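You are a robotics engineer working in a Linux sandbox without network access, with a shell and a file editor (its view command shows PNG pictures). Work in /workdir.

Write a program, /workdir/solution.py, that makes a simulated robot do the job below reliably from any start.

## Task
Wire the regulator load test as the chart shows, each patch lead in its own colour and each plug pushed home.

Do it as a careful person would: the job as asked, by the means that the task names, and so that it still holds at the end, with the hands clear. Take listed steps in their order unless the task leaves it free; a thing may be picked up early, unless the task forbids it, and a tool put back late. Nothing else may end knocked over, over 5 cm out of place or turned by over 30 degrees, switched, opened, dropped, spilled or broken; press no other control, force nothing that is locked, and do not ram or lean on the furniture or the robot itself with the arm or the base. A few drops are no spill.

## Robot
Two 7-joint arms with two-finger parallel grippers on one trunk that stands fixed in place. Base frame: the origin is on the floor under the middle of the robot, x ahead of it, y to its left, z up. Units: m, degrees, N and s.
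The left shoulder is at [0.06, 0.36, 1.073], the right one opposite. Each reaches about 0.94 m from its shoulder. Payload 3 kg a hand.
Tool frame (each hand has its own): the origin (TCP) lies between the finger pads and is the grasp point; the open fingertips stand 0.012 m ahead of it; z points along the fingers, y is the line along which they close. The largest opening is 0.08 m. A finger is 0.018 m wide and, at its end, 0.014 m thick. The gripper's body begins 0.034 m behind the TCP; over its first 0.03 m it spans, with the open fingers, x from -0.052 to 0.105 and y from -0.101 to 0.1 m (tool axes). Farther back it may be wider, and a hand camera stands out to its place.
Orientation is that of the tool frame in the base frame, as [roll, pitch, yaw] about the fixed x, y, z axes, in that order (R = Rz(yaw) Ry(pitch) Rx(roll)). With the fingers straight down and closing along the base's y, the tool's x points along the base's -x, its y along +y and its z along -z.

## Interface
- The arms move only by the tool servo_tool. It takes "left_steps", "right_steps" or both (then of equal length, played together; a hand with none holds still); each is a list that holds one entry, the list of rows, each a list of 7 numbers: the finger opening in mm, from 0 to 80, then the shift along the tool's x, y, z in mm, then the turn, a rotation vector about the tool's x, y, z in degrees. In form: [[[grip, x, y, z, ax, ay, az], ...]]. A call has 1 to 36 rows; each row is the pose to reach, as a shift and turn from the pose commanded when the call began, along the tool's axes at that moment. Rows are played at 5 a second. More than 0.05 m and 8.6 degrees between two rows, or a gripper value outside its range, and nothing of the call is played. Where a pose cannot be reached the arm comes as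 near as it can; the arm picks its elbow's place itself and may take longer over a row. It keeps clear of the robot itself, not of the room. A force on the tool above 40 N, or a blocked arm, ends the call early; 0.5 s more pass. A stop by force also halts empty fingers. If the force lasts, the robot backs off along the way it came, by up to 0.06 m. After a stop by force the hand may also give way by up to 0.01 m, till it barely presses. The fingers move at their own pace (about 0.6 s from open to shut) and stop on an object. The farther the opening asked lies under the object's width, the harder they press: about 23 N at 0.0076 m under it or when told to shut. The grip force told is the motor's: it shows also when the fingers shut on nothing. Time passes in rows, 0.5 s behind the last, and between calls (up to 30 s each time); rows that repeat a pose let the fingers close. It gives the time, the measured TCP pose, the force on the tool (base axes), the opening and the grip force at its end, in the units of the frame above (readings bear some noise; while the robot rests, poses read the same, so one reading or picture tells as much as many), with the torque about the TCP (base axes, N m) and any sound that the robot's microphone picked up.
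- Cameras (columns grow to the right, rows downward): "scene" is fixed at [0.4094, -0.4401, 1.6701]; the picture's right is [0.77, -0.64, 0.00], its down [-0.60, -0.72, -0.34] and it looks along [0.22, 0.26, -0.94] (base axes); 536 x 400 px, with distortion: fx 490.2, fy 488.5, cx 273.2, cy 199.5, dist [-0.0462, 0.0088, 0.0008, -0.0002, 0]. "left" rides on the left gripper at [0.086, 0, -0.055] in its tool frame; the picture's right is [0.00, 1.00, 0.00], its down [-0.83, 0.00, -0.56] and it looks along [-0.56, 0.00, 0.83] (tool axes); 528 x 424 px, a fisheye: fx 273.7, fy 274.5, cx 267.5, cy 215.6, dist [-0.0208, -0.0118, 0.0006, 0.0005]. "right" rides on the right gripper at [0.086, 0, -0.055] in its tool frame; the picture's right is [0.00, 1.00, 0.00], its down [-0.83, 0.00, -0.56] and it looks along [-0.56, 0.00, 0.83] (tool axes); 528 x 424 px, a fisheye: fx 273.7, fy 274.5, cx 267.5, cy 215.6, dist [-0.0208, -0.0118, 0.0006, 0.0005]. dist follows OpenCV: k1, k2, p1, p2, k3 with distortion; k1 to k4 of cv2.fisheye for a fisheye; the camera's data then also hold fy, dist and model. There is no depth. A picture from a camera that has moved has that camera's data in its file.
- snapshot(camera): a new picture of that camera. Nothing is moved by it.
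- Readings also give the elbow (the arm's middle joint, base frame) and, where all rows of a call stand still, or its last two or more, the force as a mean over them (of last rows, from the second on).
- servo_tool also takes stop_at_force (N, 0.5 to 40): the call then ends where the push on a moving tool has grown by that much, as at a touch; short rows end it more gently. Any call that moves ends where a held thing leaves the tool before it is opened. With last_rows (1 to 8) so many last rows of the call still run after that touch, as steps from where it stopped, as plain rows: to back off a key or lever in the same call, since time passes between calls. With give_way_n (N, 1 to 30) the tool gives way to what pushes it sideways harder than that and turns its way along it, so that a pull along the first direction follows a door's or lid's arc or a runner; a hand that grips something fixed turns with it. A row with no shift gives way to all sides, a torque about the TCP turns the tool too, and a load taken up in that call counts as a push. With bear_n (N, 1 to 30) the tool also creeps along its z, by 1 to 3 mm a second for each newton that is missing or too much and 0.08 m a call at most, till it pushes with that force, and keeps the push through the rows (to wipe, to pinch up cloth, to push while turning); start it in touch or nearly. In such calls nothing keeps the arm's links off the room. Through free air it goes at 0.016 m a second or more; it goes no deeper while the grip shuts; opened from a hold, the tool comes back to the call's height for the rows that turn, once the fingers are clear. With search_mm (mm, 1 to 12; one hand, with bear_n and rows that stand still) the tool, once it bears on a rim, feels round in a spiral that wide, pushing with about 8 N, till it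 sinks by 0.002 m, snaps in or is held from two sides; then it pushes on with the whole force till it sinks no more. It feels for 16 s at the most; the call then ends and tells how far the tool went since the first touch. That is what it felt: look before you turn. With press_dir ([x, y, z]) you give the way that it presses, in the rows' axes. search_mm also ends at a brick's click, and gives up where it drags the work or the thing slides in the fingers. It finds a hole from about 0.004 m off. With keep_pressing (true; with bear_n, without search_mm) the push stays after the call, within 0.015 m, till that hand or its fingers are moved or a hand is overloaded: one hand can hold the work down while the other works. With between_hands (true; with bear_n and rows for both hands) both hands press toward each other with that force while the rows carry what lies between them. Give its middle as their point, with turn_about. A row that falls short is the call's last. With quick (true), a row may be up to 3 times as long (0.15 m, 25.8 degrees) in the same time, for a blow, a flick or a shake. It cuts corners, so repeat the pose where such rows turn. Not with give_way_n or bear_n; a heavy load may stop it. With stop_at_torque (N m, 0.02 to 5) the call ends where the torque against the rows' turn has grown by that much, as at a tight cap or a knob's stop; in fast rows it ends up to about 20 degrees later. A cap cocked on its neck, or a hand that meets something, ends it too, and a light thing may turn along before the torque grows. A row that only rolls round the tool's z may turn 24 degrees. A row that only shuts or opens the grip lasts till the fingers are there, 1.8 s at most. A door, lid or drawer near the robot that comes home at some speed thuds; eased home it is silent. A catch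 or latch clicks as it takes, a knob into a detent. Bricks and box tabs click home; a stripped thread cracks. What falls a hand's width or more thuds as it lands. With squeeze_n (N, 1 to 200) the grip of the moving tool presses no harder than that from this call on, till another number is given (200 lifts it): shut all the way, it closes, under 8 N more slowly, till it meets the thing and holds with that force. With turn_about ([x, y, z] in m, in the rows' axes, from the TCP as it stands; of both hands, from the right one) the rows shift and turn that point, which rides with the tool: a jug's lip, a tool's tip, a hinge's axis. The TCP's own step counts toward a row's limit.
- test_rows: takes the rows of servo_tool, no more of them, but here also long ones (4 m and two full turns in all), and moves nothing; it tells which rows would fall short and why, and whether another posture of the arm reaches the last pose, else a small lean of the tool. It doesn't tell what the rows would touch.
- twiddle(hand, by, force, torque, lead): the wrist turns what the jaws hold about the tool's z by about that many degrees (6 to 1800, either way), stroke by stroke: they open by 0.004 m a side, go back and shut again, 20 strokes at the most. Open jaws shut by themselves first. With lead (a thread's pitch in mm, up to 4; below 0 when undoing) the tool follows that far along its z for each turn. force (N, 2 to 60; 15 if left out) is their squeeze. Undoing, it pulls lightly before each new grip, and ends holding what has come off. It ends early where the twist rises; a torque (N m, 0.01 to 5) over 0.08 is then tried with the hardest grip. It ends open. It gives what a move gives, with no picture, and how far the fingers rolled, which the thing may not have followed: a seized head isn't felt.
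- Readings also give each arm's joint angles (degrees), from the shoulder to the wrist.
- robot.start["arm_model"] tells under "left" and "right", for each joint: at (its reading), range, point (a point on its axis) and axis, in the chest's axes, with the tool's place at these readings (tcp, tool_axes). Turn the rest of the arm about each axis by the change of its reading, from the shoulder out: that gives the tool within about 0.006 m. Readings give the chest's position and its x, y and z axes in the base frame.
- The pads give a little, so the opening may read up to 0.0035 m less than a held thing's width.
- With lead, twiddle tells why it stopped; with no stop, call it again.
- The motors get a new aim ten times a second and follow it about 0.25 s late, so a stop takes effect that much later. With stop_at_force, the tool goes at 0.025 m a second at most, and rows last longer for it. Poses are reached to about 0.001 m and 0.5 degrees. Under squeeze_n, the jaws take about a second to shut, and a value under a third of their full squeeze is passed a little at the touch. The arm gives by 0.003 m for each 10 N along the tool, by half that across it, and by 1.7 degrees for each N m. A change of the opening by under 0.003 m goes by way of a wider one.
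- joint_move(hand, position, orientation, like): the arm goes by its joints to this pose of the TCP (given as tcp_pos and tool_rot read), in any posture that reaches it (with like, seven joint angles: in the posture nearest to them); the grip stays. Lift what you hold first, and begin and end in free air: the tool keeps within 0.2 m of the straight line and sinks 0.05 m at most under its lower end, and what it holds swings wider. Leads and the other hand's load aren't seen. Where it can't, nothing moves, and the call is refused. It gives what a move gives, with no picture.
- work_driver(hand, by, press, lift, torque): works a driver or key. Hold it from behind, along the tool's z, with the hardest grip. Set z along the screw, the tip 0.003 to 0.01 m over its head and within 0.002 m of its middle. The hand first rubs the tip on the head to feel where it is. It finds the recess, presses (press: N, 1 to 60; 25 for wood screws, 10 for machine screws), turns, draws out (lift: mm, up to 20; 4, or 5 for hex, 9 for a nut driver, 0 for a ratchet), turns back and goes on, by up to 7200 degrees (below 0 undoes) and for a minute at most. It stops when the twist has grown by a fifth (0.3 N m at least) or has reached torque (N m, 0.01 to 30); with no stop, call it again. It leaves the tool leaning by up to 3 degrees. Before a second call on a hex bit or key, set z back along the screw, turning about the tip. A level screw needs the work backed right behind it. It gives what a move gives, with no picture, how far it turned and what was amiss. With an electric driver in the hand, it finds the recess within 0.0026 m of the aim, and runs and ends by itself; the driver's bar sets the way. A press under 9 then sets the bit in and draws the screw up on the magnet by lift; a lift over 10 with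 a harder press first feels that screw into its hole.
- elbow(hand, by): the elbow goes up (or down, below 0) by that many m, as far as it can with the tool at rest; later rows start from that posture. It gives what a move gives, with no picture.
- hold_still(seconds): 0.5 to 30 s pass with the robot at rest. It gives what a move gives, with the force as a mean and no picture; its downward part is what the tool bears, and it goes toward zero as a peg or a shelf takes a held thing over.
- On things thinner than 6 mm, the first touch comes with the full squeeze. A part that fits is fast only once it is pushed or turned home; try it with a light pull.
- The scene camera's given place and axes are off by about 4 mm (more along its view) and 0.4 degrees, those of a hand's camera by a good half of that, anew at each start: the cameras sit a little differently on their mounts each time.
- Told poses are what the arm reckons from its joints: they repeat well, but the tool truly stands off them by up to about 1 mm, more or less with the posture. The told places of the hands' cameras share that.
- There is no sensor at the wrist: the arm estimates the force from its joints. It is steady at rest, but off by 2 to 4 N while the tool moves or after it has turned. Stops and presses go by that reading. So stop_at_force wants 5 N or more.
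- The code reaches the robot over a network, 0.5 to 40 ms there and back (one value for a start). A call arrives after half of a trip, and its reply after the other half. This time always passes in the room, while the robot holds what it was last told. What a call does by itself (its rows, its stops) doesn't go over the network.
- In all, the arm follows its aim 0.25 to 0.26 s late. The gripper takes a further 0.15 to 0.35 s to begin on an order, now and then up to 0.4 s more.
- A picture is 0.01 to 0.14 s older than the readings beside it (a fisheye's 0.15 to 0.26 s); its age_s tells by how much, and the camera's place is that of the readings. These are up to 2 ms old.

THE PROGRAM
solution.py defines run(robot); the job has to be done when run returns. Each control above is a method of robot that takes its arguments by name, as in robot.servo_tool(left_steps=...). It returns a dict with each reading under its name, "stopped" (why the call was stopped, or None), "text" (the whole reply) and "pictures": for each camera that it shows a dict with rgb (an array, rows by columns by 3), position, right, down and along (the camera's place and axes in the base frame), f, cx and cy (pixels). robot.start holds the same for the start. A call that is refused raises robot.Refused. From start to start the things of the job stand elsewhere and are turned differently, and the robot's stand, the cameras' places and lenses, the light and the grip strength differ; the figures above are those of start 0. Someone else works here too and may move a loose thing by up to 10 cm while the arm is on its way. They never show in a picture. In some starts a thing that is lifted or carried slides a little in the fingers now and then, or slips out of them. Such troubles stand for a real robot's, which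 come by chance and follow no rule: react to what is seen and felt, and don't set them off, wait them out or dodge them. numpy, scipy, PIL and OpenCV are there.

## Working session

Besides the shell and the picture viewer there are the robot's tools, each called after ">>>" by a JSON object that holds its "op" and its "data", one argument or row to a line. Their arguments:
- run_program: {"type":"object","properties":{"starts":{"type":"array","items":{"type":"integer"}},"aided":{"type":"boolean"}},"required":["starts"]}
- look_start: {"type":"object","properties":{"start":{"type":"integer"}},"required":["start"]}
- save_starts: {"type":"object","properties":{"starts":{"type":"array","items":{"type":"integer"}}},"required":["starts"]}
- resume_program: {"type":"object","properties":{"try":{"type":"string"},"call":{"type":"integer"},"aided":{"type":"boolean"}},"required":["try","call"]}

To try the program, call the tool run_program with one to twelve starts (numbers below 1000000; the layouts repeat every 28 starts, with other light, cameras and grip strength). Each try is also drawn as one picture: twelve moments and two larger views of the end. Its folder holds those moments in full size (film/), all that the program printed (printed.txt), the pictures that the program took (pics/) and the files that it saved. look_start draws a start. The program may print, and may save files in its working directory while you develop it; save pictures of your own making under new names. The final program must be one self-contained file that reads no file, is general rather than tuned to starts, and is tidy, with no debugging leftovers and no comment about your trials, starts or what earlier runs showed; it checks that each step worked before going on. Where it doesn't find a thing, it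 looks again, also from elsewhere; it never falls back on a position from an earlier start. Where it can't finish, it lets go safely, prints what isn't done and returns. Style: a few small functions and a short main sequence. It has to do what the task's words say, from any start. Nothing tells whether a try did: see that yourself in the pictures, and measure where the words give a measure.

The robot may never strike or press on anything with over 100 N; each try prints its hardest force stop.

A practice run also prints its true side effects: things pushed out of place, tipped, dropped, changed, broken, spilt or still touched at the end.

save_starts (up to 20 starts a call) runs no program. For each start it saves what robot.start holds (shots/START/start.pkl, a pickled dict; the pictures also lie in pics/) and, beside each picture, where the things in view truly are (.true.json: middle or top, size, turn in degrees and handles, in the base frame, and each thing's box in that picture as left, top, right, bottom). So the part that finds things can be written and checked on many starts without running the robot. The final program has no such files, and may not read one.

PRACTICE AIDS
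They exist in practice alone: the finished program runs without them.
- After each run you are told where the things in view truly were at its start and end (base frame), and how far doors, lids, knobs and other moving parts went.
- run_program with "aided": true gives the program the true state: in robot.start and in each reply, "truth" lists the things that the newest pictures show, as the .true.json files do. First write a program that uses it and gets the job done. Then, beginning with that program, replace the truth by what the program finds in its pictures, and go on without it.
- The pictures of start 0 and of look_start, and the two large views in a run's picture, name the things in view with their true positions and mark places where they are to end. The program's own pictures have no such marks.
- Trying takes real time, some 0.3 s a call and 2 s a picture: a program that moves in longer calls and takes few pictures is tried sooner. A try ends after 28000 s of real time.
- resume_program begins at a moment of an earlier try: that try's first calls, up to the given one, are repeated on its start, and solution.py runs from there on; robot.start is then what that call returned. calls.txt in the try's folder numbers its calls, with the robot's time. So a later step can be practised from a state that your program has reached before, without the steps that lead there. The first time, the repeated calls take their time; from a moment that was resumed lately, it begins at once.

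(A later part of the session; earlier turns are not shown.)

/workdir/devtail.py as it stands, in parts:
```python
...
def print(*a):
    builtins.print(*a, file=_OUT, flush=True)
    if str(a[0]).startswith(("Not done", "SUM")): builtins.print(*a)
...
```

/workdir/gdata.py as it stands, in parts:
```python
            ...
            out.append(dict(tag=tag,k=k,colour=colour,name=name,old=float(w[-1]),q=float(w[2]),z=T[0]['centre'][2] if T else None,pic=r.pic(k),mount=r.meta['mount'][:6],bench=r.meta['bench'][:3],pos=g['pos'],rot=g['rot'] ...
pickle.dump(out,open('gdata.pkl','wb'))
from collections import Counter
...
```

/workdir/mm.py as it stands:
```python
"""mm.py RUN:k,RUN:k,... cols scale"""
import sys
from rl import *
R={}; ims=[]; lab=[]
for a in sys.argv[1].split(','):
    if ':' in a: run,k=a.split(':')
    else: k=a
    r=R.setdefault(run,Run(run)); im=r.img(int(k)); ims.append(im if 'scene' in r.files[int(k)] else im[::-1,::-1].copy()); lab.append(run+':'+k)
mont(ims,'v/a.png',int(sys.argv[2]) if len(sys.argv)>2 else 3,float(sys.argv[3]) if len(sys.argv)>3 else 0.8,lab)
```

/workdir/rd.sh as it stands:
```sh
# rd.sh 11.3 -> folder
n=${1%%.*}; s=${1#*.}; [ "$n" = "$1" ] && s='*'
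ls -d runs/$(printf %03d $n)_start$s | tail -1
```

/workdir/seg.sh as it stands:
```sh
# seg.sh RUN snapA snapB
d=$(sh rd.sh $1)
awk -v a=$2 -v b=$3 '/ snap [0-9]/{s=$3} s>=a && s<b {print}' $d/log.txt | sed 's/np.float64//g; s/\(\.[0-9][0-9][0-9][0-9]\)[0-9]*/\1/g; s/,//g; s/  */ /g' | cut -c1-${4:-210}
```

>>> {"op": "run_program", "data": {
  "starts": [1143,1144,1145,1141,1122,1123,1130,1131,1135,1140,1142,1147],
  "aided": true
}}

```text
start 1143: the program ran to its end; ended at 1024 s after 684 calls; force stops 0; side effects: none; picture: runs/052_start1143/film.png
truly, at the start (base frame, m): yellow patch lead middle [0.633, 0.021, 0.753]; yellow patch plug middle [0.575, 0.1, 0.756], turned -128.0 degrees; yellow patch plug middle [0.548, 0.065, 0.756], turned -128.0 degrees; green patch lead middle [0.617, -0.045, 0.753]; green patch plug middle [0.531, 0.0, 0.756], turned -105.0 degrees; green patch plug middle [0.52, -0.043, 0.756], turned -105.0 degrees; black patch lead middle [0.579, -0.084, 0.754]; black patch plug middle [0.488, -0.118, 0.756], turned -56.0 degrees; black patch plug middle [0.512, -0.154, 0.756], turned -57.0 degrees; red patch lead middle [0.644, -0.263, 0.753]; red patch plug middle [0.56, -0.237, 0.756], turned -86.0 degrees; red patch plug middle [0.562, -0.28, 0.756], turned -86.0 degrees; blue patch lead middle [0.664, -0.347, 0.766]; blue patch plug middle [0.616, -0.336, 0.756], turned -82.0 degrees; blue patch plug middle [0.622, -0.379, 0.756], turned -82.0 degrees; logic analyser middle [0.59, 0.23, 0.758], turned 7.0 degrees
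truly, at the end (base frame, m): yellow patch lead middle [0.707, -0.112, 0.824]; yellow patch plug middle [0.714, -0.01, 0.799], turned 93.0 degrees; yellow patch plug middle [0.714, -0.171, 0.799], turned -89.0 degrees; green patch lead middle [0.765, -0.321, 0.846]; green patch plug middle [0.714, -0.291, 0.799], turned -91.0 degrees; green patch plug middle [0.714, -0.35, 0.799], turned -47.0 degrees; black patch lead middle [0.761, -0.158, 0.862]; black patch plug middle [0.714, -0.112, 0.799], turned -133.0 degrees; black patch plug middle [0.714, -0.211, 0.799], turned -90.0 degrees; red patch lead middle [0.713, -0.052, 0.815]; red patch plug middle [0.714, 0.03, 0.799], turned 135.0 degrees; red patch plug middle [0.714, -0.072, 0.799], turned -93.0 degrees; blue patch lead middle [0.708, -0.298, 0.848]; blue patch plug middle [0.714, -0.251, 0.799], turned -91.0 degrees; blue patch plug middle [0.714, -0.39, 0.799], turned -45.0 degrees; brown kit box inner wall middle [0.487, 0.43, 0.751], turned to 0.0 degrees (shut 90.0, open 0.0)
truly, parts that move: brown kit box inner wall turns from 90 (shut) to 0 (open) degrees: 0 at the start, 0 to 0 on the way, 0 at the end
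SUM z [] 10
SUM cpu 79 calls 684 pics 74 bla+ bla+ red+ red+ yel+ yel+ gre+ gre+ blu+ blu+

start 1144: the program ran to its end; ended at 1009 s after 691 calls; force stops 0; side effects: none; picture: runs/052_start1144/film.png
truly, at the start (base frame, m): yellow patch lead middle [0.56, 0.052, 0.753]; yellow patch plug middle [0.479, 0.106, 0.756], turned -111.0 degrees; yellow patch plug middle [0.464, 0.065, 0.756], turned -111.0 degrees; green patch lead middle [0.581, -0.089, 0.753]; green patch plug middle [0.491, -0.058, 0.756], turned -96.0 degrees; green patch plug middle [0.487, -0.102, 0.756], turned -96.0 degrees; black patch lead middle [0.602, -0.221, 0.77]; black patch plug middle [0.565, -0.18, 0.756], turned -118.0 degrees; black patch plug middle [0.544, -0.219, 0.756], turned -120.0 degrees; red patch lead middle [0.551, -0.239, 0.753]; red patch plug middle [0.473, -0.18, 0.756], turned -89.0 degrees; red patch plug middle [0.473, -0.224, 0.756], turned -89.0 degrees; blue patch lead middle [0.579, -0.401, 0.753]; blue patch plug middle [0.49, -0.403, 0.756], turned -89.0 degrees; blue patch plug middle [0.491, -0.447, 0.756], turned -89.0 degrees; logic analyser middle [0.54, 0.23, 0.758], turned 7.0 degrees
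truly, at the end (base frame, m): yellow patch lead middle [0.652, -0.107, 0.825]; yellow patch plug middle [0.664, -0.01, 0.799], turned 90.0 degrees; yellow patch plug middle [0.664, -0.171, 0.799], turned -91.0 degrees; green patch lead middle [0.676, -0.296, 0.823]; green patch plug middle [0.664, -0.291, 0.8], turned -91.0 degrees; green patch plug middle [0.664, -0.35, 0.799], turned 123.0 degrees; black patch lead middle [0.666, -0.143, 0.838]; black patch plug middle [0.664, -0.112, 0.799], turned -90.0 degrees; black patch plug middle [0.664, -0.211, 0.799], turned -89.0 degrees; red patch lead middle [0.706, -0.038, 0.841]; red patch plug middle [0.664, 0.03, 0.799], turned -135.0 degrees; red patch plug middle [0.664, -0.072, 0.799], turned -90.0 degrees; blue patch lead middle [0.663, -0.31, 0.824]; blue patch plug middle [0.664, -0.251, 0.799], turned -90.0 degrees; blue patch plug middle [0.664, -0.39, 0.799], turned 45.0 degrees; brown kit box inner wall middle [0.437, 0.43, 0.751], turned to 0.0 degrees (shut 90.0, open 0.0)
truly, parts that move: brown kit box inner wall turns from 90 (shut) to 0 (open) degrees: 0 at the start, 0 to 0 on the way, 0 at the end
SUM z [0.8] 10
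SUM cpu 83 calls 691 pics 78 bla+ bla+ red+ red+ yel+ yel+ gre+ gre+ blu+ blu+

start 1145: the program ran to its end; ended at 1378 s after 969 calls; force stops 0; side effects: none; picture: runs/052_start1145/film.png
truly, at the start (base frame, m): yellow patch lead middle [0.643, -0.036, 0.753]; yellow patch plug middle [0.582, 0.042, 0.756], turned -112.0 degrees; yellow patch plug middle [0.565, 0.002, 0.756], turned -112.0 degrees; green patch lead middle [0.689, -0.22, 0.778]; green patch plug middle [0.606, -0.183, 0.756], turned -98.0 degrees; green patch plug middle [0.599, -0.227, 0.756], turned -98.0 degrees; black patch lead middle [0.604, -0.18, 0.753]; black patch plug middle [0.507, -0.179, 0.756], turned -78.0 degrees; black patch plug middle [0.516, -0.222, 0.756], turned -78.0 degrees; red patch lead middle [0.654, -0.322, 0.753]; red patch plug middle [0.577, -0.312, 0.756], turned -78.0 degrees; red patch plug middle [0.586, -0.356, 0.756], turned -78.0 degrees; blue patch lead middle [0.641, -0.487, 0.753]; blue patch plug middle [0.573, -0.418, 0.756], turned -123.0 degrees; blue patch plug middle [0.549, -0.455, 0.756], turned -123.0 degrees; logic analyser middle [0.59, 0.18, 0.758], turned 7.0 degrees
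truly, at the end (base frame, m): yellow patch lead middle [0.695, -0.149, 0.82]; yellow patch plug middle [0.714, -0.06, 0.799], turned 179.0 degrees; yellow patch plug middle [0.714, -0.221, 0.799], turned -83.0 degrees; green patch lead middle [0.764, -0.371, 0.833]; green patch plug middle [0.714, -0.341, 0.799], turned -90.0 degrees; green patch plug middle [0.714, -0.4, 0.799], turned -45.0 degrees; black patch lead middle [0.712, -0.205, 0.818]; black patch plug middle [0.714, -0.162, 0.799], turned -178.0 degrees; black patch plug middle [0.714, -0.261, 0.799], turned -89.0 degrees; red patch lead middle [0.753, -0.075, 0.846]; red patch plug middle [0.714, -0.02, 0.799], turned -135.0 degrees; red patch plug middle [0.714, -0.122, 0.799], turned -89.0 degrees; blue patch lead middle [0.759, -0.368, 0.858]; blue patch plug middle [0.714, -0.301, 0.799], turned -91.0 degrees; blue patch plug middle [0.714, -0.44, 0.799], turned -45.0 degrees; brown kit box left front ear middle [0.531, 0.491, 0.751], turned to -0.0 degrees (shut 90.0, open 0.0)
truly, parts that move: brown kit box left front ear turns from 90 (shut) to 0 (open) degrees: -0 at the start, -0 to -0 on the way, -0 at the end
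SUM z [] 10
SUM cpu 102 calls 969 pics 101 bla+ bla+ red+ red+ yel+ yel- yel+ gre+ gre+ blu+ blu+ bla+

start 1141: the program ran to its end; ended at 993 s after 662 calls; force stops 0; side effects: none; picture: runs/052_start1141/film.png
truly, at the start (base frame, m): yellow patch lead middle [0.667, 0.112, 0.759]; yellow patch plug middle [0.602, 0.152, 0.756], turned -62.0 degrees; yellow patch plug middle [0.622, 0.114, 0.756], turned -62.0 degrees; green patch lead middle [0.659, -0.084, 0.759]; green patch plug middle [0.592, -0.072, 0.756], turned -107.0 degrees; green patch plug middle [0.579, -0.114, 0.756], turned -107.0 degrees; black patch lead middle [0.605, -0.173, 0.753]; black patch plug middle [0.508, -0.165, 0.756], turned -82.0 degrees; black patch plug middle [0.514, -0.209, 0.756], turned -82.0 degrees; red patch lead middle [0.607, -0.292, 0.753]; red patch plug middle [0.515, -0.261, 0.756], turned -96.0 degrees; red patch plug middle [0.51, -0.305, 0.756], turned -96.0 degrees; blue patch lead middle [0.659, -0.401, 0.753]; blue patch plug middle [0.602, -0.43, 0.756], turned -85.0 degrees; blue patch plug middle [0.605, -0.474, 0.756], turned -85.0 degrees; logic analyser middle [0.59, 0.23, 0.758], turned 7.0 degrees
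truly, at the end (base frame, m): yellow patch lead middle [0.704, -0.106, 0.827]; yellow patch plug middle [0.714, -0.01, 0.799], turned 90.0 degrees; yellow patch plug middle [0.714, -0.171, 0.799], turned -90.0 degrees; green patch lead middle [0.733, -0.286, 0.855]; green patch plug middle [0.714, -0.291, 0.799], turned -45.0 degrees; green patch plug middle [0.714, -0.35, 0.799], turned -89.0 degrees; black patch lead middle [0.763, -0.159, 0.856]; black patch plug middle [0.714, -0.112, 0.799], turned -135.0 degrees; black patch plug middle [0.714, -0.211, 0.799], turned -90.0 degrees; red patch lead middle [0.757, -0.018, 0.867]; red patch plug middle [0.714, 0.03, 0.799], turned -91.0 degrees; red patch plug middle [0.714, -0.072, 0.799], turned -91.0 degrees; blue patch lead middle [0.706, -0.302, 0.827]; blue patch plug middle [0.714, -0.251, 0.799], turned -90.0 degrees; blue patch plug middle [0.714, -0.39, 0.799], turned -44.0 degrees; brown kit box inner wall middle [0.487, 0.43, 0.751], turned to 0.0 degrees (shut 90.0, open 0.0)
truly, parts that move: brown kit box inner wall turns from 90 (shut) to 0 (open) degrees: 0 at the start, 0 to 0 on the way, 0 at the end
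SUM z [] 10
SUM cpu 82 calls 662 pics 74 bla+ bla+ red+ red+ yel+ yel+ gre+ gre+ blu+ blu+

start 1122: the program ran to its end; ended at 1314 s after 916 calls; force stops 0; side effects: none; picture: runs/052_start1122/film.png
truly, at the start (base frame, m): yellow patch lead middle [0.605, -0.115, 0.753]; yellow patch plug middle [0.545, -0.139, 0.756], turned -91.0 degrees; yellow patch plug middle [0.544, -0.183, 0.756], turned -91.0 degrees; green patch lead middle [0.573, -0.209, 0.755]; green patch plug middle [0.543, -0.233, 0.756], turned -86.0 degrees; green patch plug middle [0.546, -0.277, 0.756], turned -86.0 degrees; black patch lead middle [0.547, -0.288, 0.753]; black patch plug middle [0.457, -0.269, 0.756], turned -99.0 degrees; black patch plug middle [0.45, -0.313, 0.756], turned -99.0 degrees; red patch lead middle [0.543, -0.389, 0.753]; red patch plug middle [0.449, -0.364, 0.756], turned -92.0 degrees; red patch plug middle [0.448, -0.408, 0.756], turned -92.0 degrees; blue patch lead middle [0.572, -0.476, 0.753]; blue patch plug middle [0.483, -0.516, 0.756], turned -53.0 degrees; blue patch plug middle [0.51, -0.551, 0.756], turned -53.0 degrees; logic analyser middle [0.54, 0.13, 0.758], turned 7.0 degrees
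truly, at the end (base frame, m): yellow patch lead middle [0.669, -0.182, 0.839]; yellow patch plug middle [0.664, -0.11, 0.799], turned -90.0 degrees; yellow patch plug middle [0.664, -0.271, 0.799], turned -45.0 degrees; green patch lead middle [0.667, -0.393, 0.816]; green patch plug middle [0.664, -0.391, 0.799], turned -89.0 degrees; green patch plug middle [0.664, -0.45, 0.799], turned -89.0 degrees; black patch lead middle [0.702, -0.244, 0.868]; black patch plug middle [0.664, -0.212, 0.799], turned -91.0 degrees; black patch plug middle [0.664, -0.311, 0.799], turned -90.0 degrees; red patch lead middle [0.709, -0.119, 0.866]; red patch plug middle [0.664, -0.07, 0.799], turned -117.0 degrees; red patch plug middle [0.664, -0.172, 0.799], turned -90.0 degrees; blue patch lead middle [0.667, -0.398, 0.829]; blue patch plug middle [0.664, -0.351, 0.799], turned -43.0 degrees; blue patch plug middle [0.664, -0.49, 0.799], turned 45.0 degrees; brown kit box left front ear middle [0.481, 0.441, 0.751], turned to -0.0 degrees (shut 90.0, open 0.0)
truly, parts that move: brown kit box left front ear turns from 90 (shut) to 0 (open) degrees: -0 at the start, -0 to -0 on the way, -0 at the end
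SUM z [] 10
SUM cpu 98 calls 916 pics 94 bla+ bla- bla+ red+ red+ yel+ yel+ gre+ gre+ blu- blu+ blu+

start 1123: the program ran to its end; ended at 939 s after 640 calls; force stops 0; side effects: none; picture: runs/052_start1123/film.png
truly, at the start (base frame, m): yellow patch lead middle [0.635, 0.006, 0.753]; yellow patch plug middle [0.569, 0.078, 0.756], turned -124.0 degrees; yellow patch plug middle [0.544, 0.042, 0.756], turned -124.0 degrees; green patch lead middle [0.622, -0.075, 0.753]; green patch plug middle [0.535, -0.031, 0.756], turned -104.0 degrees; green patch plug middle [0.525, -0.074, 0.756], turned -104.0 degrees; black patch lead middle [0.702, -0.17, 0.758]; black patch plug middle [0.614, -0.135, 0.756], turned -77.0 degrees; black patch plug middle [0.624, -0.178, 0.756], turned -77.0 degrees; red patch lead middle [0.629, -0.178, 0.753]; red patch plug middle [0.531, -0.18, 0.756], turned -76.0 degrees; red patch plug middle [0.542, -0.223, 0.756], turned -76.0 degrees; blue patch lead middle [0.726, -0.502, 0.753]; blue patch plug middle [0.651, -0.44, 0.756], turned -116.0 degrees; blue patch plug middle [0.631, -0.48, 0.756], turned -116.0 degrees; logic analyser middle [0.64, 0.23, 0.758], turned 7.0 degrees
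truly, at the end (base frame, m): yellow patch lead middle [0.752, -0.108, 0.823]; yellow patch plug middle [0.764, -0.01, 0.799], turned 90.0 degrees; yellow patch plug middle [0.764, -0.171, 0.799], turned -91.0 degrees; green patch lead middle [0.816, -0.328, 0.841]; green patch plug middle [0.764, -0.291, 0.799], turned -90.0 degrees; green patch plug middle [0.764, -0.35, 0.799], turned -87.0 degrees; black patch lead middle [0.752, -0.169, 0.805]; black patch plug middle [0.764, -0.112, 0.799], turned 135.0 degrees; black patch plug middle [0.764, -0.211, 0.799], turned -90.0 degrees; red patch lead middle [0.76, -0.061, 0.821]; red patch plug middle [0.764, 0.03, 0.799], turned 90.0 degrees; red patch plug middle [0.764, -0.072, 0.799], turned -91.0 degrees; blue patch lead middle [0.809, -0.317, 0.851]; blue patch plug middle [0.764, -0.251, 0.799], turned -90.0 degrees; blue patch plug middle [0.764, -0.39, 0.799], turned 0.0 degrees; brown kit box inner wall middle [0.537, 0.43, 0.751], turned to 0.0 degrees (shut 90.0, open 0.0)
truly, parts that move: brown kit box inner wall turns from 90 (shut) to 0 (open) degrees: 0 at the start, 0 to 0 on the way, 0 at the end
SUM z [] 10
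SUM cpu 81 calls 640 pics 76 bla+ bla+ red+ red+ yel+ yel+ gre+ gre+ blu+ blu+

start 1130: the program ran to its end; ended at 1379 s after 868 calls; force stops 1, the hardest at 40 N; side effects: none; picture: runs/052_start1130/film.png
truly, at the start (base frame, m): yellow patch lead middle [0.646, -0.041, 0.753]; yellow patch plug middle [0.568, 0.018, 0.756], turned -114.0 degrees; yellow patch plug middle [0.55, -0.023, 0.756], turned -114.0 degrees; green patch lead middle [0.693, -0.142, 0.755]; green patch plug middle [0.629, -0.068, 0.756], turned -113.0 degrees; green patch plug middle [0.612, -0.107, 0.756], turned -114.0 degrees; black patch lead middle [0.702, -0.184, 0.754]; black patch plug middle [0.636, -0.16, 0.756], turned -102.0 degrees; black patch plug middle [0.627, -0.203, 0.756], turned -102.0 degrees; red patch lead middle [0.699, -0.29, 0.753]; red patch plug middle [0.632, -0.274, 0.756], turned -109.0 degrees; red patch plug middle [0.618, -0.315, 0.756], turned -109.0 degrees; blue patch lead middle [0.692, -0.465, 0.774]; blue patch plug middle [0.682, -0.445, 0.756], turned -127.0 degrees; blue patch plug middle [0.655, -0.48, 0.756], turned -127.0 degrees; logic analyser middle [0.64, 0.23, 0.758], turned 7.0 degrees
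truly, at the end (base frame, m): yellow patch lead middle [0.753, -0.109, 0.828]; yellow patch plug middle [0.764, -0.01, 0.799], turned 89.0 degrees; yellow patch plug middle [0.764, -0.171, 0.799], turned -90.0 degrees; green patch lead middle [0.813, -0.332, 0.839]; green patch plug middle [0.764, -0.291, 0.799], turned -178.0 degrees; green patch plug middle [0.764, -0.35, 0.799], turned -88.0 degrees; black patch lead middle [0.785, -0.14, 0.862]; black patch plug middle [0.764, -0.112, 0.799], turned -90.0 degrees; black patch plug middle [0.764, -0.211, 0.799], turned -91.0 degrees; red patch lead middle [0.799, 0.004, 0.848]; red patch plug middle [0.764, 0.03, 0.799], turned -131.0 degrees; red patch plug middle [0.764, -0.072, 0.799], turned -89.0 degrees; blue patch lead middle [0.772, -0.312, 0.837]; blue patch plug middle [0.764, -0.39, 0.799], turned -179.0 degrees; blue patch plug middle [0.764, -0.251, 0.799], turned -89.0 degrees; brown kit box inner wall middle [0.537, 0.43, 0.751], turned to 0.0 degrees (shut 90.0, open 0.0)
truly, parts that move: brown kit box inner wall turns from 90 (shut) to 0 (open) degrees: 0 at the start, 0 to 0 on the way, 0 at the end
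SUM z [] 10
SUM cpu 133 calls 868 pics 101 bla+ bla+ red+ red+ yel+ yel+ gre+ gre+ blu- blu+ blu- blu- blu+

start 1131: the program ran to its end; ended at 948 s after 636 calls; force stops 0; side effects: none; picture: runs/052_start1131/film.png
truly, at the start (base frame, m): yellow patch lead middle [0.576, -0.09, 0.753]; yellow patch plug middle [0.481, -0.063, 0.756], turned -83.0 degrees; yellow patch plug middle [0.486, -0.107, 0.756], turned -83.0 degrees; green patch lead middle [0.597, -0.185, 0.753]; green patch plug middle [0.52, -0.148, 0.756], turned -100.0 degrees; green patch plug middle [0.512, -0.191, 0.756], turned -100.0 degrees; black patch lead middle [0.52, -0.231, 0.753]; black patch plug middle [0.424, -0.206, 0.756], turned -83.0 degrees; black patch plug middle [0.429, -0.25, 0.756], turned -83.0 degrees; red patch lead middle [0.571, -0.379, 0.753]; red patch plug middle [0.482, -0.338, 0.756], turned -101.0 degrees; red patch plug middle [0.473, -0.381, 0.756], turned -101.0 degrees; blue patch lead middle [0.603, -0.497, 0.76]; blue patch plug middle [0.554, -0.471, 0.756], turned -88.0 degrees; blue patch plug middle [0.555, -0.515, 0.756], turned -88.0 degrees; logic analyser middle [0.54, 0.13, 0.758], turned 7.0 degrees
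truly, at the end (base frame, m): yellow patch lead middle [0.663, -0.214, 0.83]; yellow patch plug middle [0.664, -0.11, 0.799], turned 136.0 degrees; yellow patch plug middle [0.664, -0.271, 0.799], turned -90.0 degrees; green patch lead middle [0.703, -0.409, 0.854]; green patch plug middle [0.664, -0.391, 0.8], turned -91.0 degrees; green patch plug middle [0.664, -0.45, 0.799], turned -90.0 degrees; black patch lead middle [0.709, -0.265, 0.821]; black patch plug middle [0.664, -0.212, 0.799], turned -135.0 degrees; black patch plug middle [0.664, -0.311, 0.799], turned -91.0 degrees; red patch lead middle [0.67, -0.15, 0.82]; red patch plug middle [0.664, -0.07, 0.799], turned 136.0 degrees; red patch plug middle [0.664, -0.172, 0.799], turned -90.0 degrees; blue patch lead middle [0.667, -0.427, 0.852]; blue patch plug middle [0.664, -0.351, 0.799], turned -91.0 degrees; blue patch plug middle [0.664, -0.49, 0.799], turned -90.0 degrees; brown kit box left front ear middle [0.481, 0.441, 0.751], turned to -0.0 degrees (shut 90.0, open 0.0)
truly, parts that move: brown kit box left front ear turns from 90 (shut) to 0 (open) degrees: -0 at the start, -0 to -0 on the way, -0 at the end
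SUM z [0.8] 10
SUM cpu 80 calls 636 pics 75 bla+ bla+ red+ red+ yel+ yel+ gre+ gre+ blu+ blu+

start 1135: the program ran to its end; ended at 1571 s after 1011 calls; force stops 1, the hardest at 40 N; side effects: none; picture: runs/052_start1135/film.png
truly, at the start (base frame, m): yellow patch lead middle [0.702, 0.048, 0.756]; yellow patch plug middle [0.623, 0.1, 0.756], turned -80.0 degrees; yellow patch plug middle [0.63, 0.057, 0.756], turned -80.0 degrees; green patch lead middle [0.69, -0.086, 0.753]; green patch plug middle [0.606, -0.054, 0.756], turned -95.0 degrees; green patch plug middle [0.602, -0.098, 0.756], turned -95.0 degrees; black patch lead middle [0.696, -0.191, 0.753]; black patch plug middle [0.614, -0.187, 0.756], turned -86.0 degrees; black patch plug middle [0.617, -0.231, 0.756], turned -86.0 degrees; red patch lead middle [0.7, -0.291, 0.761]; red patch plug middle [0.659, -0.264, 0.756], turned -96.0 degrees; red patch plug middle [0.654, -0.307, 0.756], turned -96.0 degrees; blue patch lead middle [0.678, -0.372, 0.753]; blue patch plug middle [0.587, -0.405, 0.756], turned -57.0 degrees; blue patch plug middle [0.611, -0.442, 0.756], turned -57.0 degrees; logic analyser middle [0.64, 0.23, 0.758], turned 7.0 degrees
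truly, at the end (base frame, m): yellow patch lead middle [0.757, -0.107, 0.82]; yellow patch plug middle [0.764, -0.01, 0.799], turned -180.0 degrees; yellow patch plug middle [0.764, -0.171, 0.799], turned -90.0 degrees; green patch lead middle [0.77, -0.296, 0.817]; green patch plug middle [0.764, -0.291, 0.799], turned -89.0 degrees; green patch plug middle [0.764, -0.35, 0.799], turned 41.0 degrees; black patch lead middle [0.781, -0.121, 0.866]; black patch plug middle [0.764, -0.112, 0.8], turned -60.0 degrees; black patch plug middle [0.764, -0.211, 0.8], turned -85.0 degrees; red patch lead middle [0.746, -0.003, 0.849]; red patch plug middle [0.764, -0.072, 0.799], turned -90.0 degrees; red patch plug middle [0.764, 0.03, 0.799], turned -90.0 degrees; blue patch lead middle [0.775, -0.333, 0.834]; blue patch plug middle [0.764, -0.251, 0.799], turned -93.0 degrees; blue patch plug middle [0.764, -0.39, 0.799], turned -47.0 degrees; brown kit box inner wall middle [0.537, 0.43, 0.751], turned to 0.0 degrees (shut 90.0, open 0.0)
truly, parts that move: brown kit box inner wall turns from 90 (shut) to 0 (open) degrees: 0 at the start, 0 to 0 on the way, 0 at the end
SUM z [0.8, 0.8] 10
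SUM cpu 140 calls 1011 pics 119 bla+ bla+ red+ red- red- red- red- red- red- yel+ yel+ gre+ gre- gre+ blu+ blu+ red- red- red+

start 1140: the program ran to its end; ended at 1177 s after 787 calls; force stops 1, the hardest at 40 N; side effects: none; picture: runs/052_start1140/film.png
truly, at the start (base frame, m): yellow patch lead middle [0.705, 0.064, 0.763]; yellow patch plug middle [0.655, 0.055, 0.756], turned -57.0 degrees; yellow patch plug middle [0.679, 0.018, 0.756], turned -57.0 degrees; green patch lead middle [0.634, -0.053, 0.753]; green patch plug middle [0.538, -0.035, 0.756], turned -87.0 degrees; green patch plug middle [0.54, -0.079, 0.756], turned -87.0 degrees; black patch lead middle [0.644, -0.209, 0.753]; black patch plug middle [0.556, -0.169, 0.756], turned -101.0 degrees; black patch plug middle [0.547, -0.212, 0.756], turned -101.0 degrees; red patch lead middle [0.707, -0.272, 0.754]; red patch plug middle [0.632, -0.271, 0.756], turned -83.0 degrees; red patch plug middle [0.637, -0.314, 0.756], turned -83.0 degrees; blue patch lead middle [0.701, -0.388, 0.753]; blue patch plug middle [0.627, -0.414, 0.756], turned -70.0 degrees; blue patch plug middle [0.642, -0.455, 0.756], turned -70.0 degrees; logic analyser middle [0.64, 0.23, 0.758], turned 7.0 degrees
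truly, at the end (base frame, m): yellow patch lead middle [0.774, -0.104, 0.847]; yellow patch plug middle [0.764, -0.01, 0.799], turned -135.0 degrees; yellow patch plug middle [0.764, -0.171, 0.799], turned -90.0 degrees; green patch lead middle [0.774, -0.296, 0.823]; green patch plug middle [0.764, -0.291, 0.799], turned -90.0 degrees; green patch plug middle [0.764, -0.35, 0.799], turned 91.0 degrees; black patch lead middle [0.814, -0.16, 0.854]; black patch plug middle [0.764, -0.112, 0.799], turned -135.0 degrees; black patch plug middle [0.764, -0.211, 0.799], turned -87.0 degrees; red patch lead middle [0.78, 0.001, 0.816]; red patch plug middle [0.764, 0.03, 0.799], turned -69.0 degrees; red patch plug middle [0.764, -0.072, 0.799], turned 45.0 degrees; blue patch lead middle [0.755, -0.301, 0.812]; blue patch plug middle [0.764, -0.251, 0.799], turned -90.0 degrees; blue patch plug middle [0.764, -0.39, 0.799], turned 46.0 degrees; brown kit box inner wall middle [0.537, 0.43, 0.751], turned to 0.0 degrees (shut 90.0, open 0.0)
truly, parts that move: brown kit box inner wall turns from 90 (shut) to 0 (open) degrees: 0 at the start, 0 to 0 on the way, 0 at the end
SUM z [] 10
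SUM cpu 82 calls 787 pics 82 bla+ bla+ red+ red+ yel+ yel+ gre+ gre+ blu+ blu- blu+

start 1142: the program ran to its end; ended at 1038 s after 683 calls; force stops 0; side effects: none; picture: runs/052_start1142/film.png
truly, at the start (base frame, m): yellow patch lead middle [0.682, -0.007, 0.753]; yellow patch plug middle [0.605, 0.037, 0.756], turned -116.0 degrees; yellow patch plug middle [0.586, -0.003, 0.756], turned -116.0 degrees; green patch lead middle [0.642, -0.114, 0.753]; green patch plug middle [0.551, -0.08, 0.756], turned -97.0 degrees; green patch plug middle [0.545, -0.124, 0.756], turned -97.0 degrees; black patch lead middle [0.713, -0.219, 0.757]; black patch plug middle [0.673, -0.176, 0.756], turned -90.0 degrees; black patch plug middle [0.673, -0.219, 0.756], turned -90.0 degrees; red patch lead middle [0.639, -0.257, 0.753]; red patch plug middle [0.546, -0.23, 0.756], turned -93.0 degrees; red patch plug middle [0.543, -0.274, 0.756], turned -93.0 degrees; blue patch lead middle [0.727, -0.385, 0.767]; blue patch plug middle [0.683, -0.362, 0.756], turned -89.0 degrees; blue patch plug middle [0.683, -0.406, 0.756], turned -89.0 degrees; logic analyser middle [0.64, 0.23, 0.758], turned 7.0 degrees
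truly, at the end (base frame, m): yellow patch lead middle [0.749, -0.108, 0.82]; yellow patch plug middle [0.764, -0.01, 0.799], turned 90.0 degrees; yellow patch plug middle [0.764, -0.171, 0.799], turned -91.0 degrees; green patch lead middle [0.776, -0.297, 0.824]; green patch plug middle [0.764, -0.291, 0.799], turned -89.0 degrees; green patch plug middle [0.764, -0.35, 0.8], turned 90.0 degrees; black patch lead middle [0.764, -0.184, 0.85]; black patch plug middle [0.764, -0.112, 0.799], turned -90.0 degrees; black patch plug middle [0.764, -0.211, 0.799], turned -134.0 degrees; red patch lead middle [0.764, -0.05, 0.816]; red patch plug middle [0.764, 0.03, 0.799], turned 89.0 degrees; red patch plug middle [0.764, -0.072, 0.799], turned -90.0 degrees; blue patch lead middle [0.766, -0.3, 0.844]; blue patch plug middle [0.764, -0.251, 0.799], turned -46.0 degrees; blue patch plug middle [0.764, -0.39, 0.799], turned -90.0 degrees; brown kit box inner wall middle [0.537, 0.43, 0.751], turned to 0.0 degrees (shut 90.0, open 0.0)
truly, parts that move: brown kit box inner wall turns from 90 (shut) to 0 (open) degrees: 0 at the start, 0 to 0 on the way, 0 at the end
SUM z [0.8] 10
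SUM cpu 83 calls 683 pics 79 bla+ bla- bla+ red+ red+ yel+ yel+ gre+ gre+ blu+ blu+

start 1147: the program ran to its end; ended at 963 s after 645 calls; force stops 0; side effects: none; picture: runs/052_start1147/film.png
truly, at the start (base frame, m): yellow patch lead middle [0.699, 0.019, 0.753]; yellow patch plug middle [0.649, 0.105, 0.756], turned -119.0 degrees; yellow patch plug middle [0.628, 0.066, 0.756], turned -119.0 degrees; green patch lead middle [0.633, -0.103, 0.753]; green patch plug middle [0.541, -0.079, 0.756], turned -95.0 degrees; green patch plug middle [0.537, -0.123, 0.756], turned -95.0 degrees; black patch lead middle [0.697, -0.169, 0.753]; black patch plug middle [0.614, -0.136, 0.756], turned -86.0 degrees; black patch plug middle [0.617, -0.18, 0.756], turned -86.0 degrees; red patch lead middle [0.704, -0.277, 0.754]; red patch plug middle [0.629, -0.269, 0.756], turned -82.0 degrees; red patch plug middle [0.635, -0.312, 0.756], turned -82.0 degrees; blue patch lead middle [0.637, -0.381, 0.753]; blue patch plug middle [0.545, -0.349, 0.756], turned -96.0 degrees; blue patch plug middle [0.541, -0.393, 0.756], turned -96.0 degrees; logic analyser middle [0.64, 0.23, 0.758], turned 7.0 degrees
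truly, at the end (base frame, m): yellow patch lead middle [0.755, -0.108, 0.821]; yellow patch plug middle [0.764, -0.01, 0.799], turned 113.0 degrees; yellow patch plug middle [0.764, -0.171, 0.799], turned -90.0 degrees; green patch lead middle [0.776, -0.298, 0.823]; green patch plug middle [0.764, -0.291, 0.799], turned -90.0 degrees; green patch plug middle [0.764, -0.35, 0.799], turned 90.0 degrees; black patch lead middle [0.805, -0.177, 0.845]; black patch plug middle [0.764, -0.112, 0.799], turned -135.0 degrees; black patch plug middle [0.764, -0.211, 0.799], turned -89.0 degrees; red patch lead middle [0.805, -0.033, 0.841]; red patch plug middle [0.764, 0.03, 0.799], turned 140.0 degrees; red patch plug middle [0.764, -0.072, 0.799], turned -90.0 degrees; blue patch lead middle [0.773, -0.338, 0.843]; blue patch plug middle [0.764, -0.251, 0.799], turned -90.0 degrees; blue patch plug middle [0.764, -0.39, 0.799], turned -44.0 degrees; brown kit box inner wall middle [0.537, 0.43, 0.751], turned to 0.0 degrees (shut 90.0, open 0.0)
truly, parts that move: brown kit box inner wall turns from 90 (shut) to 0 (open) degrees: 0 at the start, 0 to 0 on the way, 0 at the end
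SUM z [] 10
SUM cpu 83 calls 645 pics 77 bla+ bla+ red+ red+ yel+ yel+ gre+ gre+ blu+ blu+
```

```bash
cd /workdir; grep -c slide runs/052_*/log.txt | sed 's/.*start//; s/.log.txt//' | tr '\n' ' '; echo; W=420 python3 at.py 52.1145,52.1135,52.1130,52.1140 | sed 's/BLOCKED:get_clear>go>go_straight //g; s/ e([^)]*)//g'; for r in 1144 1131 1142; do W=2000 python3 at.py 52.$r all | grep -E " gre |end" | grep -oE "push[^ ]*|gre:[^ ]*" | tr '\n' ' '; echo; done
```

```text
1122:2 1123:0 1130:1 1131:1 1135:0 1140:0 1141:1 1142:0 1143:1 1144:0 1145:0 1147:0 
--- 52.1145
5 - [37-43] yel R(-164,108,757;-22,6) G0.4/g22/l64/t20 C.78 G-0.3/g22/l57/t30 lay H.58(0.1)/.52(10.3) pk1.1,1.1,1.1,1.4,1.3,1.3,1.4,4.7 sea14.9 H.57(0.3)/.50(11.4) pk1.7,1.8,1.9,1.8,1.7,1.7,1.6,6.8 str7.5 push10:16.2:23 push9:19.5:22 H.31(-1.4)/.31(72.6) lay
11 + [74-91] bla bla:.82/-/2.2 bla:.76/-/1.7 POP H.41(13.1)/.44(-12.9) CAUGHT[-0.14,0.07,0.92,-10.0] CAUGHT[-0.16,0.07,0.83,30.0] CAUGHT[-0.04,0.07,0.93,-30.0] CAUGHT[-0.06,0.12,0.85,0.0,40.0] CAUGHT[-0.14,0.07,0.92,-10.0] bla:.0/-/-0.3 red:.
12 - [92-100] end bla:.01/-/-0.1 bla:.0/-/-0.4 red:.69/-/0.3 red:.88/-/-0.3 yel:.86/-/0.0 yel:.79/-/1.8 yel:.89/-/1.6 push8:16.1:24 yel:.89/-/-0.2 gre:.87/-/-0.5 gre:.91/-/-0.2 blu:.89/-/0.1 blu:.7/-/0.0
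--- 52.1135
3 - [25-29] red R R R(38,132,811;150,41) G0.0/g22/l39/t10 BLOCKED:look_closely>go>go_straight
4 - [30-34] red R R R(39,132,809;152,43) G1.8/g22/l37/t10 BLOCKED:look_closely>go>go_straight
5 - [35-39] red R R R(38,132,810;152,43) G2.0/g22/l37/t10 BLOCKED:look_closely>go>go_straight
6 - [40-48] red R R R R R R(38,133,809;157,46) G3.1/g22/l-34/t-10 BLOCKED:look_closely>go>go_straight
7 - [49-50] red POP H.54(0.2)/.54(3.6) pk6.6 push8:16.1:17S red:.8/-/-0.1
8 - [51-52] red R(-32,234,771;48,46) rake STOP#380:the_force_on_the_tool_passe
12 - [71-72] gre R(-52,-124,757;62,-3) rake
14 + [79-87] blu R(-152,-262,756;32,0)(-182,-229,756;36,0) G0.0/g22/l40/t50 C.79 G-0.5/g22/l40/t50 H.61(-0.6)/.55(1.9) pk5.9 push9:14.6:20S blu:.92/-/2.3 push9:15.2:23 blu:.9/-/2.2 POP H.60(-0.9)/.6(0.6) pk7.2 push10:15.9:22S blu:.91/-/-0.7
16 - [94-95] red R(-39,212,763;54,24) rake
17 - [96-100] red R(-41,225,763;33,22) G2.5/g33/l85/t-20 C.77 G2.5/g33/l85/t-20 lay H.46(9.7)/.47(13.6) lay
19 - [107-118] end bla:.94/-/0.5 bla:.99/-/0.3 red:.62/-/1.2 red:.69/-/0.0 red:.82/-/-0.4 yel:.86/-/0.0 yel:.75/-/0.1 gre:.89/-/-0.2 gre:.56/-/3.7 gre:.49/-/3.1 push6:13.1:22 gre:.53/-/3.9 POP H.48(4.0)/.47(1.2) pk0.1,-0.6,5.9 push8:15.4:19S gre:.52/-/-0.4 blu:.9/-/-0.1 blu:.68/-/0.3
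--- 52.1130
1 + [13-18] bla R(-116,22,762;-33,21) G0.0/g22/l39/t30 C.63 G-0.6/g22/l42/t30 lay H.62(-1.7)/.55(-1.6) pk0.7,6.8 push7:15.5:19S STOP#135:the_force_on_the_tool_passe bla:.0/-/-0.1
8 - [55-59] blu R(-106,-302,756;-37,0) G5.7/g27/l120/t-30 C.71 G1.8/g27/l111/t-20 lay H.38(-12.6)/.51(-30.6) lay
10 - [66-69] blu R(-123,-41,758;-96,12) G0.0/g22/l38/t40 C
11 - [70-81] blu R R R R R R R(-131,-20,776;147,63) G0.0/g22/l37/t-10 C.08
13 - [92-100] end bla:.91/-/-0.1 bla:.97/-/-0.4 red:.7/-/0.0 red:.84/-/-0.3 yel:.86/-/0.3 yel:.76/-/1.4 yel:.62/-/0.2 gre:.62/-/3.3 gre:.58/-/0.5 gre:.87/-/-0.3 blu:.71/-/0.5 blu:.7/-/-0.2
--- 52.1140
9 - [63-64] blu R(-48,-124,756;81,0) rake STOP#650:the_force_on_the_tool_passe
11 - [71-81] end bla:.03/-/-0.2 bla:.05/-/-0.1 red:.69/-/3.2 red:.86/-/2.7 push10:16.1:23 red:.86/-/0.2 red:.93/-/-0.2 yel:.86/-/0.0 yel:.92/-/0.0 gre:.84/-/-0.1 gre:.62/-/3.3 gre:.55/-/3.2 push7:1.0:22 gre:.7/-/-0.1 blu:.95/-/-0.2 blu:.68/-/0.5
push9:17.7:17S gre:.91/-/1.2 push8:11.6:22 gre:.85/-/0.5 push15:16.0:21S gre:.82/-/11.9 push13:16.8:23S gre:.86/-/-0.1 gre:.83/-/0.0 gre:.9/-/-0.4 
push7:16.0:18S gre:.87/-/-0.5 push9:16.0:18S gre:.89/-/2.1 push7:10.7:23 gre:.82/-/0.8 gre:.78/-/0.6 gre:.85/-/-0.7 
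push9:15.7:20S gre:.86/-/-0.3 push7:14.9:17S gre:.93/-/0.5 gre:.73/-/-0.2 gre:.9/-/0.0 
```

```bash
cd /workdir && f() { grep -B$3 -A$4 "#$2 t" runs/$1/log.txt | sed 's/,//g; s/  */ /g; s/q \[[^]]*\]//' | cut -c1-200; echo; }; f 052_start1135 380 3 1; f 052_start1140 650 3 1; f 051_start1008 392 3 1;  f 052_start1130 135 2 0; sh seg.sh 52.1145 79 80 130 | sed 's/q \[[^]]*\]//' | head -14; sh seg.sh 52.1135 29 30 150 | grep -v cand | sed 's/q \[[^]]*\]//' | head -12
```

```text
 #377 t601 joint [0.6772 0.0373 0.8249] [-179.9 20.0 179.9] F [-0.1 0.9 0.5] gap 0.0033  
 #378 t606 servo [0.7269 0.0378 0.7899] [-179.9 31.0 -180.0] F [-0.7 -1.6 0.0] gap 0.0033  {'stop_at_force': 10} 
 #379 t608 servo [0.7261 0.0403 0.7814] [179.3 31.2 -180.0] F [-0.4 0.0 1.5] gap 0.0033  {'stop_at_force': 10} stopped in row 7 (right hand): the force on the tool changed by as much as was asked; the
 #380 t610 servo [0.7179 0.0407 0.7767] [179.5 31.2 -179.9] F [-2.2 -0.1 1.0] gap 0.0033  {'stop_at_force': 10} stopped in row 7 (right hand): the force on the tool passed its limit at 40 N (the readi
 #381 t615 servo [0.6676 0.0497 0.7705] [179.9 19.9 -179.8] F [0.8 1.0 0.2] gap 0.0033  {'stop_at_force': 10} 

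 #647 t964 servo [0.6351 -0.3326 0.9202] [-180.0 10.1 -180.0] F [-1.6 0.6 -0.2] gap 0.0037  
 #648 t965 joint [0.68 -0.3362 0.824] [-179.9 19.9 -179.9] F [-1.6 0.7 -0.1] gap 0.0037  
 #649 t971 servo [0.7296 -0.3358 0.7908] [179.8 30.8 179.8] F [-0.5 -0.4 0.3] gap 0.0037  {'stop_at_force': 10} 
 #650 t973 servo [0.7302 -0.3362 0.7776] [179.8 30.9 179.8] F [0.7 -1.1 -0.5] gap 0.0037  {'stop_at_force': 10} stopped in row 7 (right hand): the force on the tool passed its limit at 40 N (the readi
 #651 t975 servo [0.7177 -0.3307 0.772] [179.7 31.1 179.7] F [4.2 1.0 5.3] gap 0.0035  {'stop_at_force': 10} 

 #389 t634 servo [0.5856 -0.1766 0.9199] [-179.9 9.8 -179.9] F [0.2 -0.9 -0.7] gap 0.0047  
 #390 t636 joint [0.6302 -0.1735 0.8246] [-179.9 19.8 -180.0] F [0.0 -1.7 -1.4] gap 0.0047  
 #391 t641 servo [0.6803 -0.1737 0.7899] [-180.0 31.2 179.8] F [-0.4 1.1 0.5] gap 0.0047  {'stop_at_force': 10} 
 #392 t643 servo [0.6799 -0.1734 0.7804] [-180.0 31.2 179.8] F [1.3 -1.7 0.3] gap 0.0047  {'stop_at_force': 10} stopped in row 6 (right hand): the force on the tool passed its limit at 40 N (the readi
 #393 t645 servo [0.6684 -0.1783 0.7703] [180.0 31.3 179.8] F [0.0 1.0 2.3] gap 0.0047  {'stop_at_force': 10} 

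 pushed 7 15.5 [-0.9 0.1 19. ] ['snap']
 #134 t191 servo [0.7561 -0.1119 0.8045] [180.0 40.1 -180.0] F [-1.4 0.7 5.7] gap 0.0115  
 #135 t192 servo [0.7558 -0.1113 0.8033] [179.7 39.9 179.8] F [-0.1 0.5 1.3] gap 0.0205  stopped in row 1 (right hand): the force on the tool passed its limit at 40 N (the readings are from after the 

 #819 snap 79
 seating black 0.76 - 1.7
 #820 t1170 servo [0.7022 -0.1625 0.8249] [-179.9 32.1 -179.7] F [-1.2 -0.6 2.3] gap 0.0199  {'stop_at_f
 #821 t1172 servo [0.7034 -0.1628 0.8245] [179.9 32.5 -179.8] F [-0.2 0.1 4.4] gap 0.0197  {'stop_at_for
 #822 t1173 servo [0.702 -0.1622 0.8252] [179.8 32.5 -179.8] F [-1.1 0.9 5.9] gap 0.007  
 #823 t1175 servo [0.7014 -0.1623 0.8254] [179.9 32.6 -179.8] F [-2.3 -1.8 1.4] gap 0.0197  
 #824 t1176 servo [0.7047 -0.1632 0.8217] [179.6 31.9 -180.0] F [1.9 0.2 3.6] gap 0.0197  {'stop_at_forc
 #825 t1178 servo [0.7056 -0.1627 0.8211] [-180.0 32.1 179.8] F [-2.8 -2.2 3.2] gap 0.0199  {'stop_at_fo
 #826 t1180 servo [0.7042 -0.1621 0.8205] [179.9 31.8 179.8] F [-5.5 0.8 2.8] gap 0.0115  
 #827 t1182 servo [0.7044 -0.1631 0.8382] [-179.9 31.6 179.9] F [-2.7 -1.4 -0.9] gap 0.011  pop 
 #828 t1183 hold_ [0.7043 -0.1629 0.8378] [-179.9 31.6 179.9] F [-2.5 -1.2 -0.8] gap 0.011  {'seconds': 
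 #220 snap 29
 #221 t334 servo [0.7948 -0.0625 0.8874] [179.3 -9.3 -29.9] F [-3.9 -2.3 -1.5] gap 0.003  {'stop_at_force': 10} stopped in 
 BLOCKED ['look_closely' 'look_closely' 'go' 'go_straight']
 #222 t336 servo [0.7763 -0.061 0.8926] [-177.5 -8.6 -46.6] F [0.7 -1.1 -1.2] gap 0.0033  {'stop_at_force': 10} 
 #223 t337 joint [0.7762 -0.061 0.8921] [-177.5 -8.5 -46.5] F [0.1 -0.5 -0.2] gap 0.0033  
 #224 t339 servo [0.7561 -0.0616 0.8948] [-175.6 -6.6 -63.5] F [0.1 -0.2 0.4] gap 0.0033  {'stop_at_force': 10} 
 #225 t340 servo [0.7383 -0.0632 0.8984] [-174.3 -3.8 -80.4] F [-1.2 -0.9 -0.4] gap 0.0033  {'stop_at_force': 10} 
 #226 t342 servo [0.7179 -0.0625 0.9015] [-172.6 -1.5 -96.8] F [1.4 -0.6 1.2] gap 0.0033  {'stop_at_force': 10} 
 #227 t344 servo [0.6993 -0.0625 0.9057] [-173.1 1.6 -113.0] F [0.0 0.4 1.1] gap 0.0033  {'stop_at_force': 10} 
 #228 t345 joint [0.6996 -0.0624 0.9055] [-172.9 1.4 -112.9] F [-1.0 -0.3 1.0] gap 0.0033  
 #229 t346 servo [0.6798 -0.0624 0.9091] [-173.9 4.4 -129.9] F [0.0 1.2 0.8] gap 0.0033  {'stop_at_force': 10} 
 #230 t348 servo [0.6615 -0.0623 0.913] [-175.3 7.0 -146.4] F [0.8 -0.3 -0.5] gap 0.0033  {'stop_at_force': 10} 
```

```bash
cd /workdir && grep -B3 "BLOCKED.*look_closely" runs/052_start1135/log.txt | grep "#" | grep -v snap | sed 's/,//g; s/  */ /g; s/{.stop_at_force.: 10}//' | cut -c1-260; python3 mm.py 52.1135:27,28 2 1.0
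```

```text
 #219 t329 hold_ [0.7528 -0.1361 0.9057] [179.9 -10.2 -29.7] F [2.4 2.3 -7.0] gap 0.0033 q [10 39 11 88 -20 48 -119] {'seconds': 0.6} 
 #221 t334 servo [0.7948 -0.0625 0.8874] [179.3 -9.3 -29.9] F [-3.9 -2.3 -1.5] gap 0.003 q [17 56 11 61 -20 60 -118]  stopped in row 22 (right hand): the force on the tool changed by as much as was asked; the 
 #250 t379 hold_ [0.7525 -0.1351 0.9074] [179.8 -10.1 -28.2] F [2.6 3.5 -5.5] gap 0.0037 q [10 39 11 88 -20 48 -121] {'seconds': 0.6} 
 #252 t384 servo [0.7943 -0.0609 0.8877] [179.2 -9.4 -28.5] F [-2.5 -4.8 -2.1] gap 0.003 q [17 56 11 61 -20 60 -119]  stopped in row 23 (right hand): the force on the tool changed by as much as was asked; the 
 #279 t427 hold_ [0.7549 -0.137 0.9046] [179.9 -10.1 -28.3] F [2.1 1.8 -4.9] gap 0.0041 q [9 40 12 88 -20 48 -120] {'seconds': 0.6} 
 #281 t432 servo [0.7979 -0.0622 0.8873] [179.1 -9.9 -28.8] F [-2.0 -4.6 -1.9] gap 0.0033 q [17 57 11 60 -21 60 -118]  stopped in row 23 (right hand): the force on the tool changed by as much as was asked; the 
 #328 t512 hold_ [0.764 -0.1406 0.9037] [-179.9 10.2 156.6] F [0.6 -0.6 0.4] gap 0.0044 q [25 40 -8 87 -2 46 44] {'seconds': 0.6} 
 #330 t517 servo [0.8004 -0.0606 0.8859] [-179.2 9.9 156.1] F [-2.8 -4.6 -1.2] gap 0.0037 q [28 57 -7 60 -2 57 49]  stopped in row 23 (right hand): the force on the tool changed by as much as was asked; the 
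```

View /workdir/v/a.png

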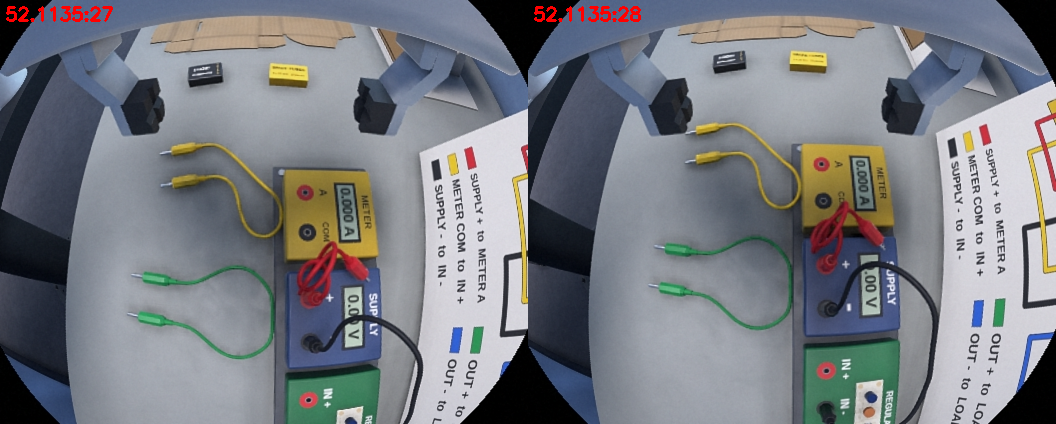

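```bash
cd /workdir && sed 's/if n<20/if n!=52/; s/gdata.pkl/gdata2.pkl/' gdata.py | head -n -4 > gdata2.py && cat >> gdata2.py <<'E'
for o in out:
    if o['z']!=0.799 or o['old']>0.7 or o['q']<0.68: print(o['tag'][3:],o['name'],o['z'],o['old'],o['q'],end=' | ')
E
python3 gdata2.py
```

```text
1122 OUT - 0.809 10.4 0.8 | 1122 OUT - 0.801 2.7 0.77 | 1122 OUT - 0.801 2.0 0.82 | 1122 OUT - 0.8 1.4 0.81 | 1123 METER COM 0.8 0.8 0.87 | 1123 LOAD - 0.8 1.1 0.83 | 1130 IN + 0.799 0.2 0.62 | 1130 OUT + 0.799 0.5 0.58 | 1131 OUT + 0.801 2.1 0.89 | 1131 OUT + 0.8 0.8 0.82 | 1135 OUT - 0.802 2.3 0.92 | 1135 OUT - 0.802 2.2 0.9 | 1135 LOAD + 0.799 3.1 0.49 | 1135 LOAD + 0.799 3.9 0.53 | 1135 LOAD + 0.799 -0.4 0.52 | 1140 METER A 0.8 1.0 0.95 | 1140 METER A 0.8 0.5 0.9 | 1140 METER A 0.802 2.7 0.86 | 1140 LOAD + 0.799 3.2 0.55 | 1142 IN + 0.801 2.4 0.81 | 1142 IN + 0.801 2.4 0.8 | 1142 LOAD + 0.8 0.5 0.93 | 1144 OUT + 0.801 1.2 0.91 | 1144 OUT + 0.8 0.5 0.85 | 1144 LOAD + 0.812 11.9 0.82 | 1145 SUPPLY - 0.799 1.7 0.76 | 1145 IN + 0.801 1.6 0.89 | 1147 METER COM 0.799 0.9 0.88 | 1147 LOAD + 0.799 -0.4 0.61 | 
```

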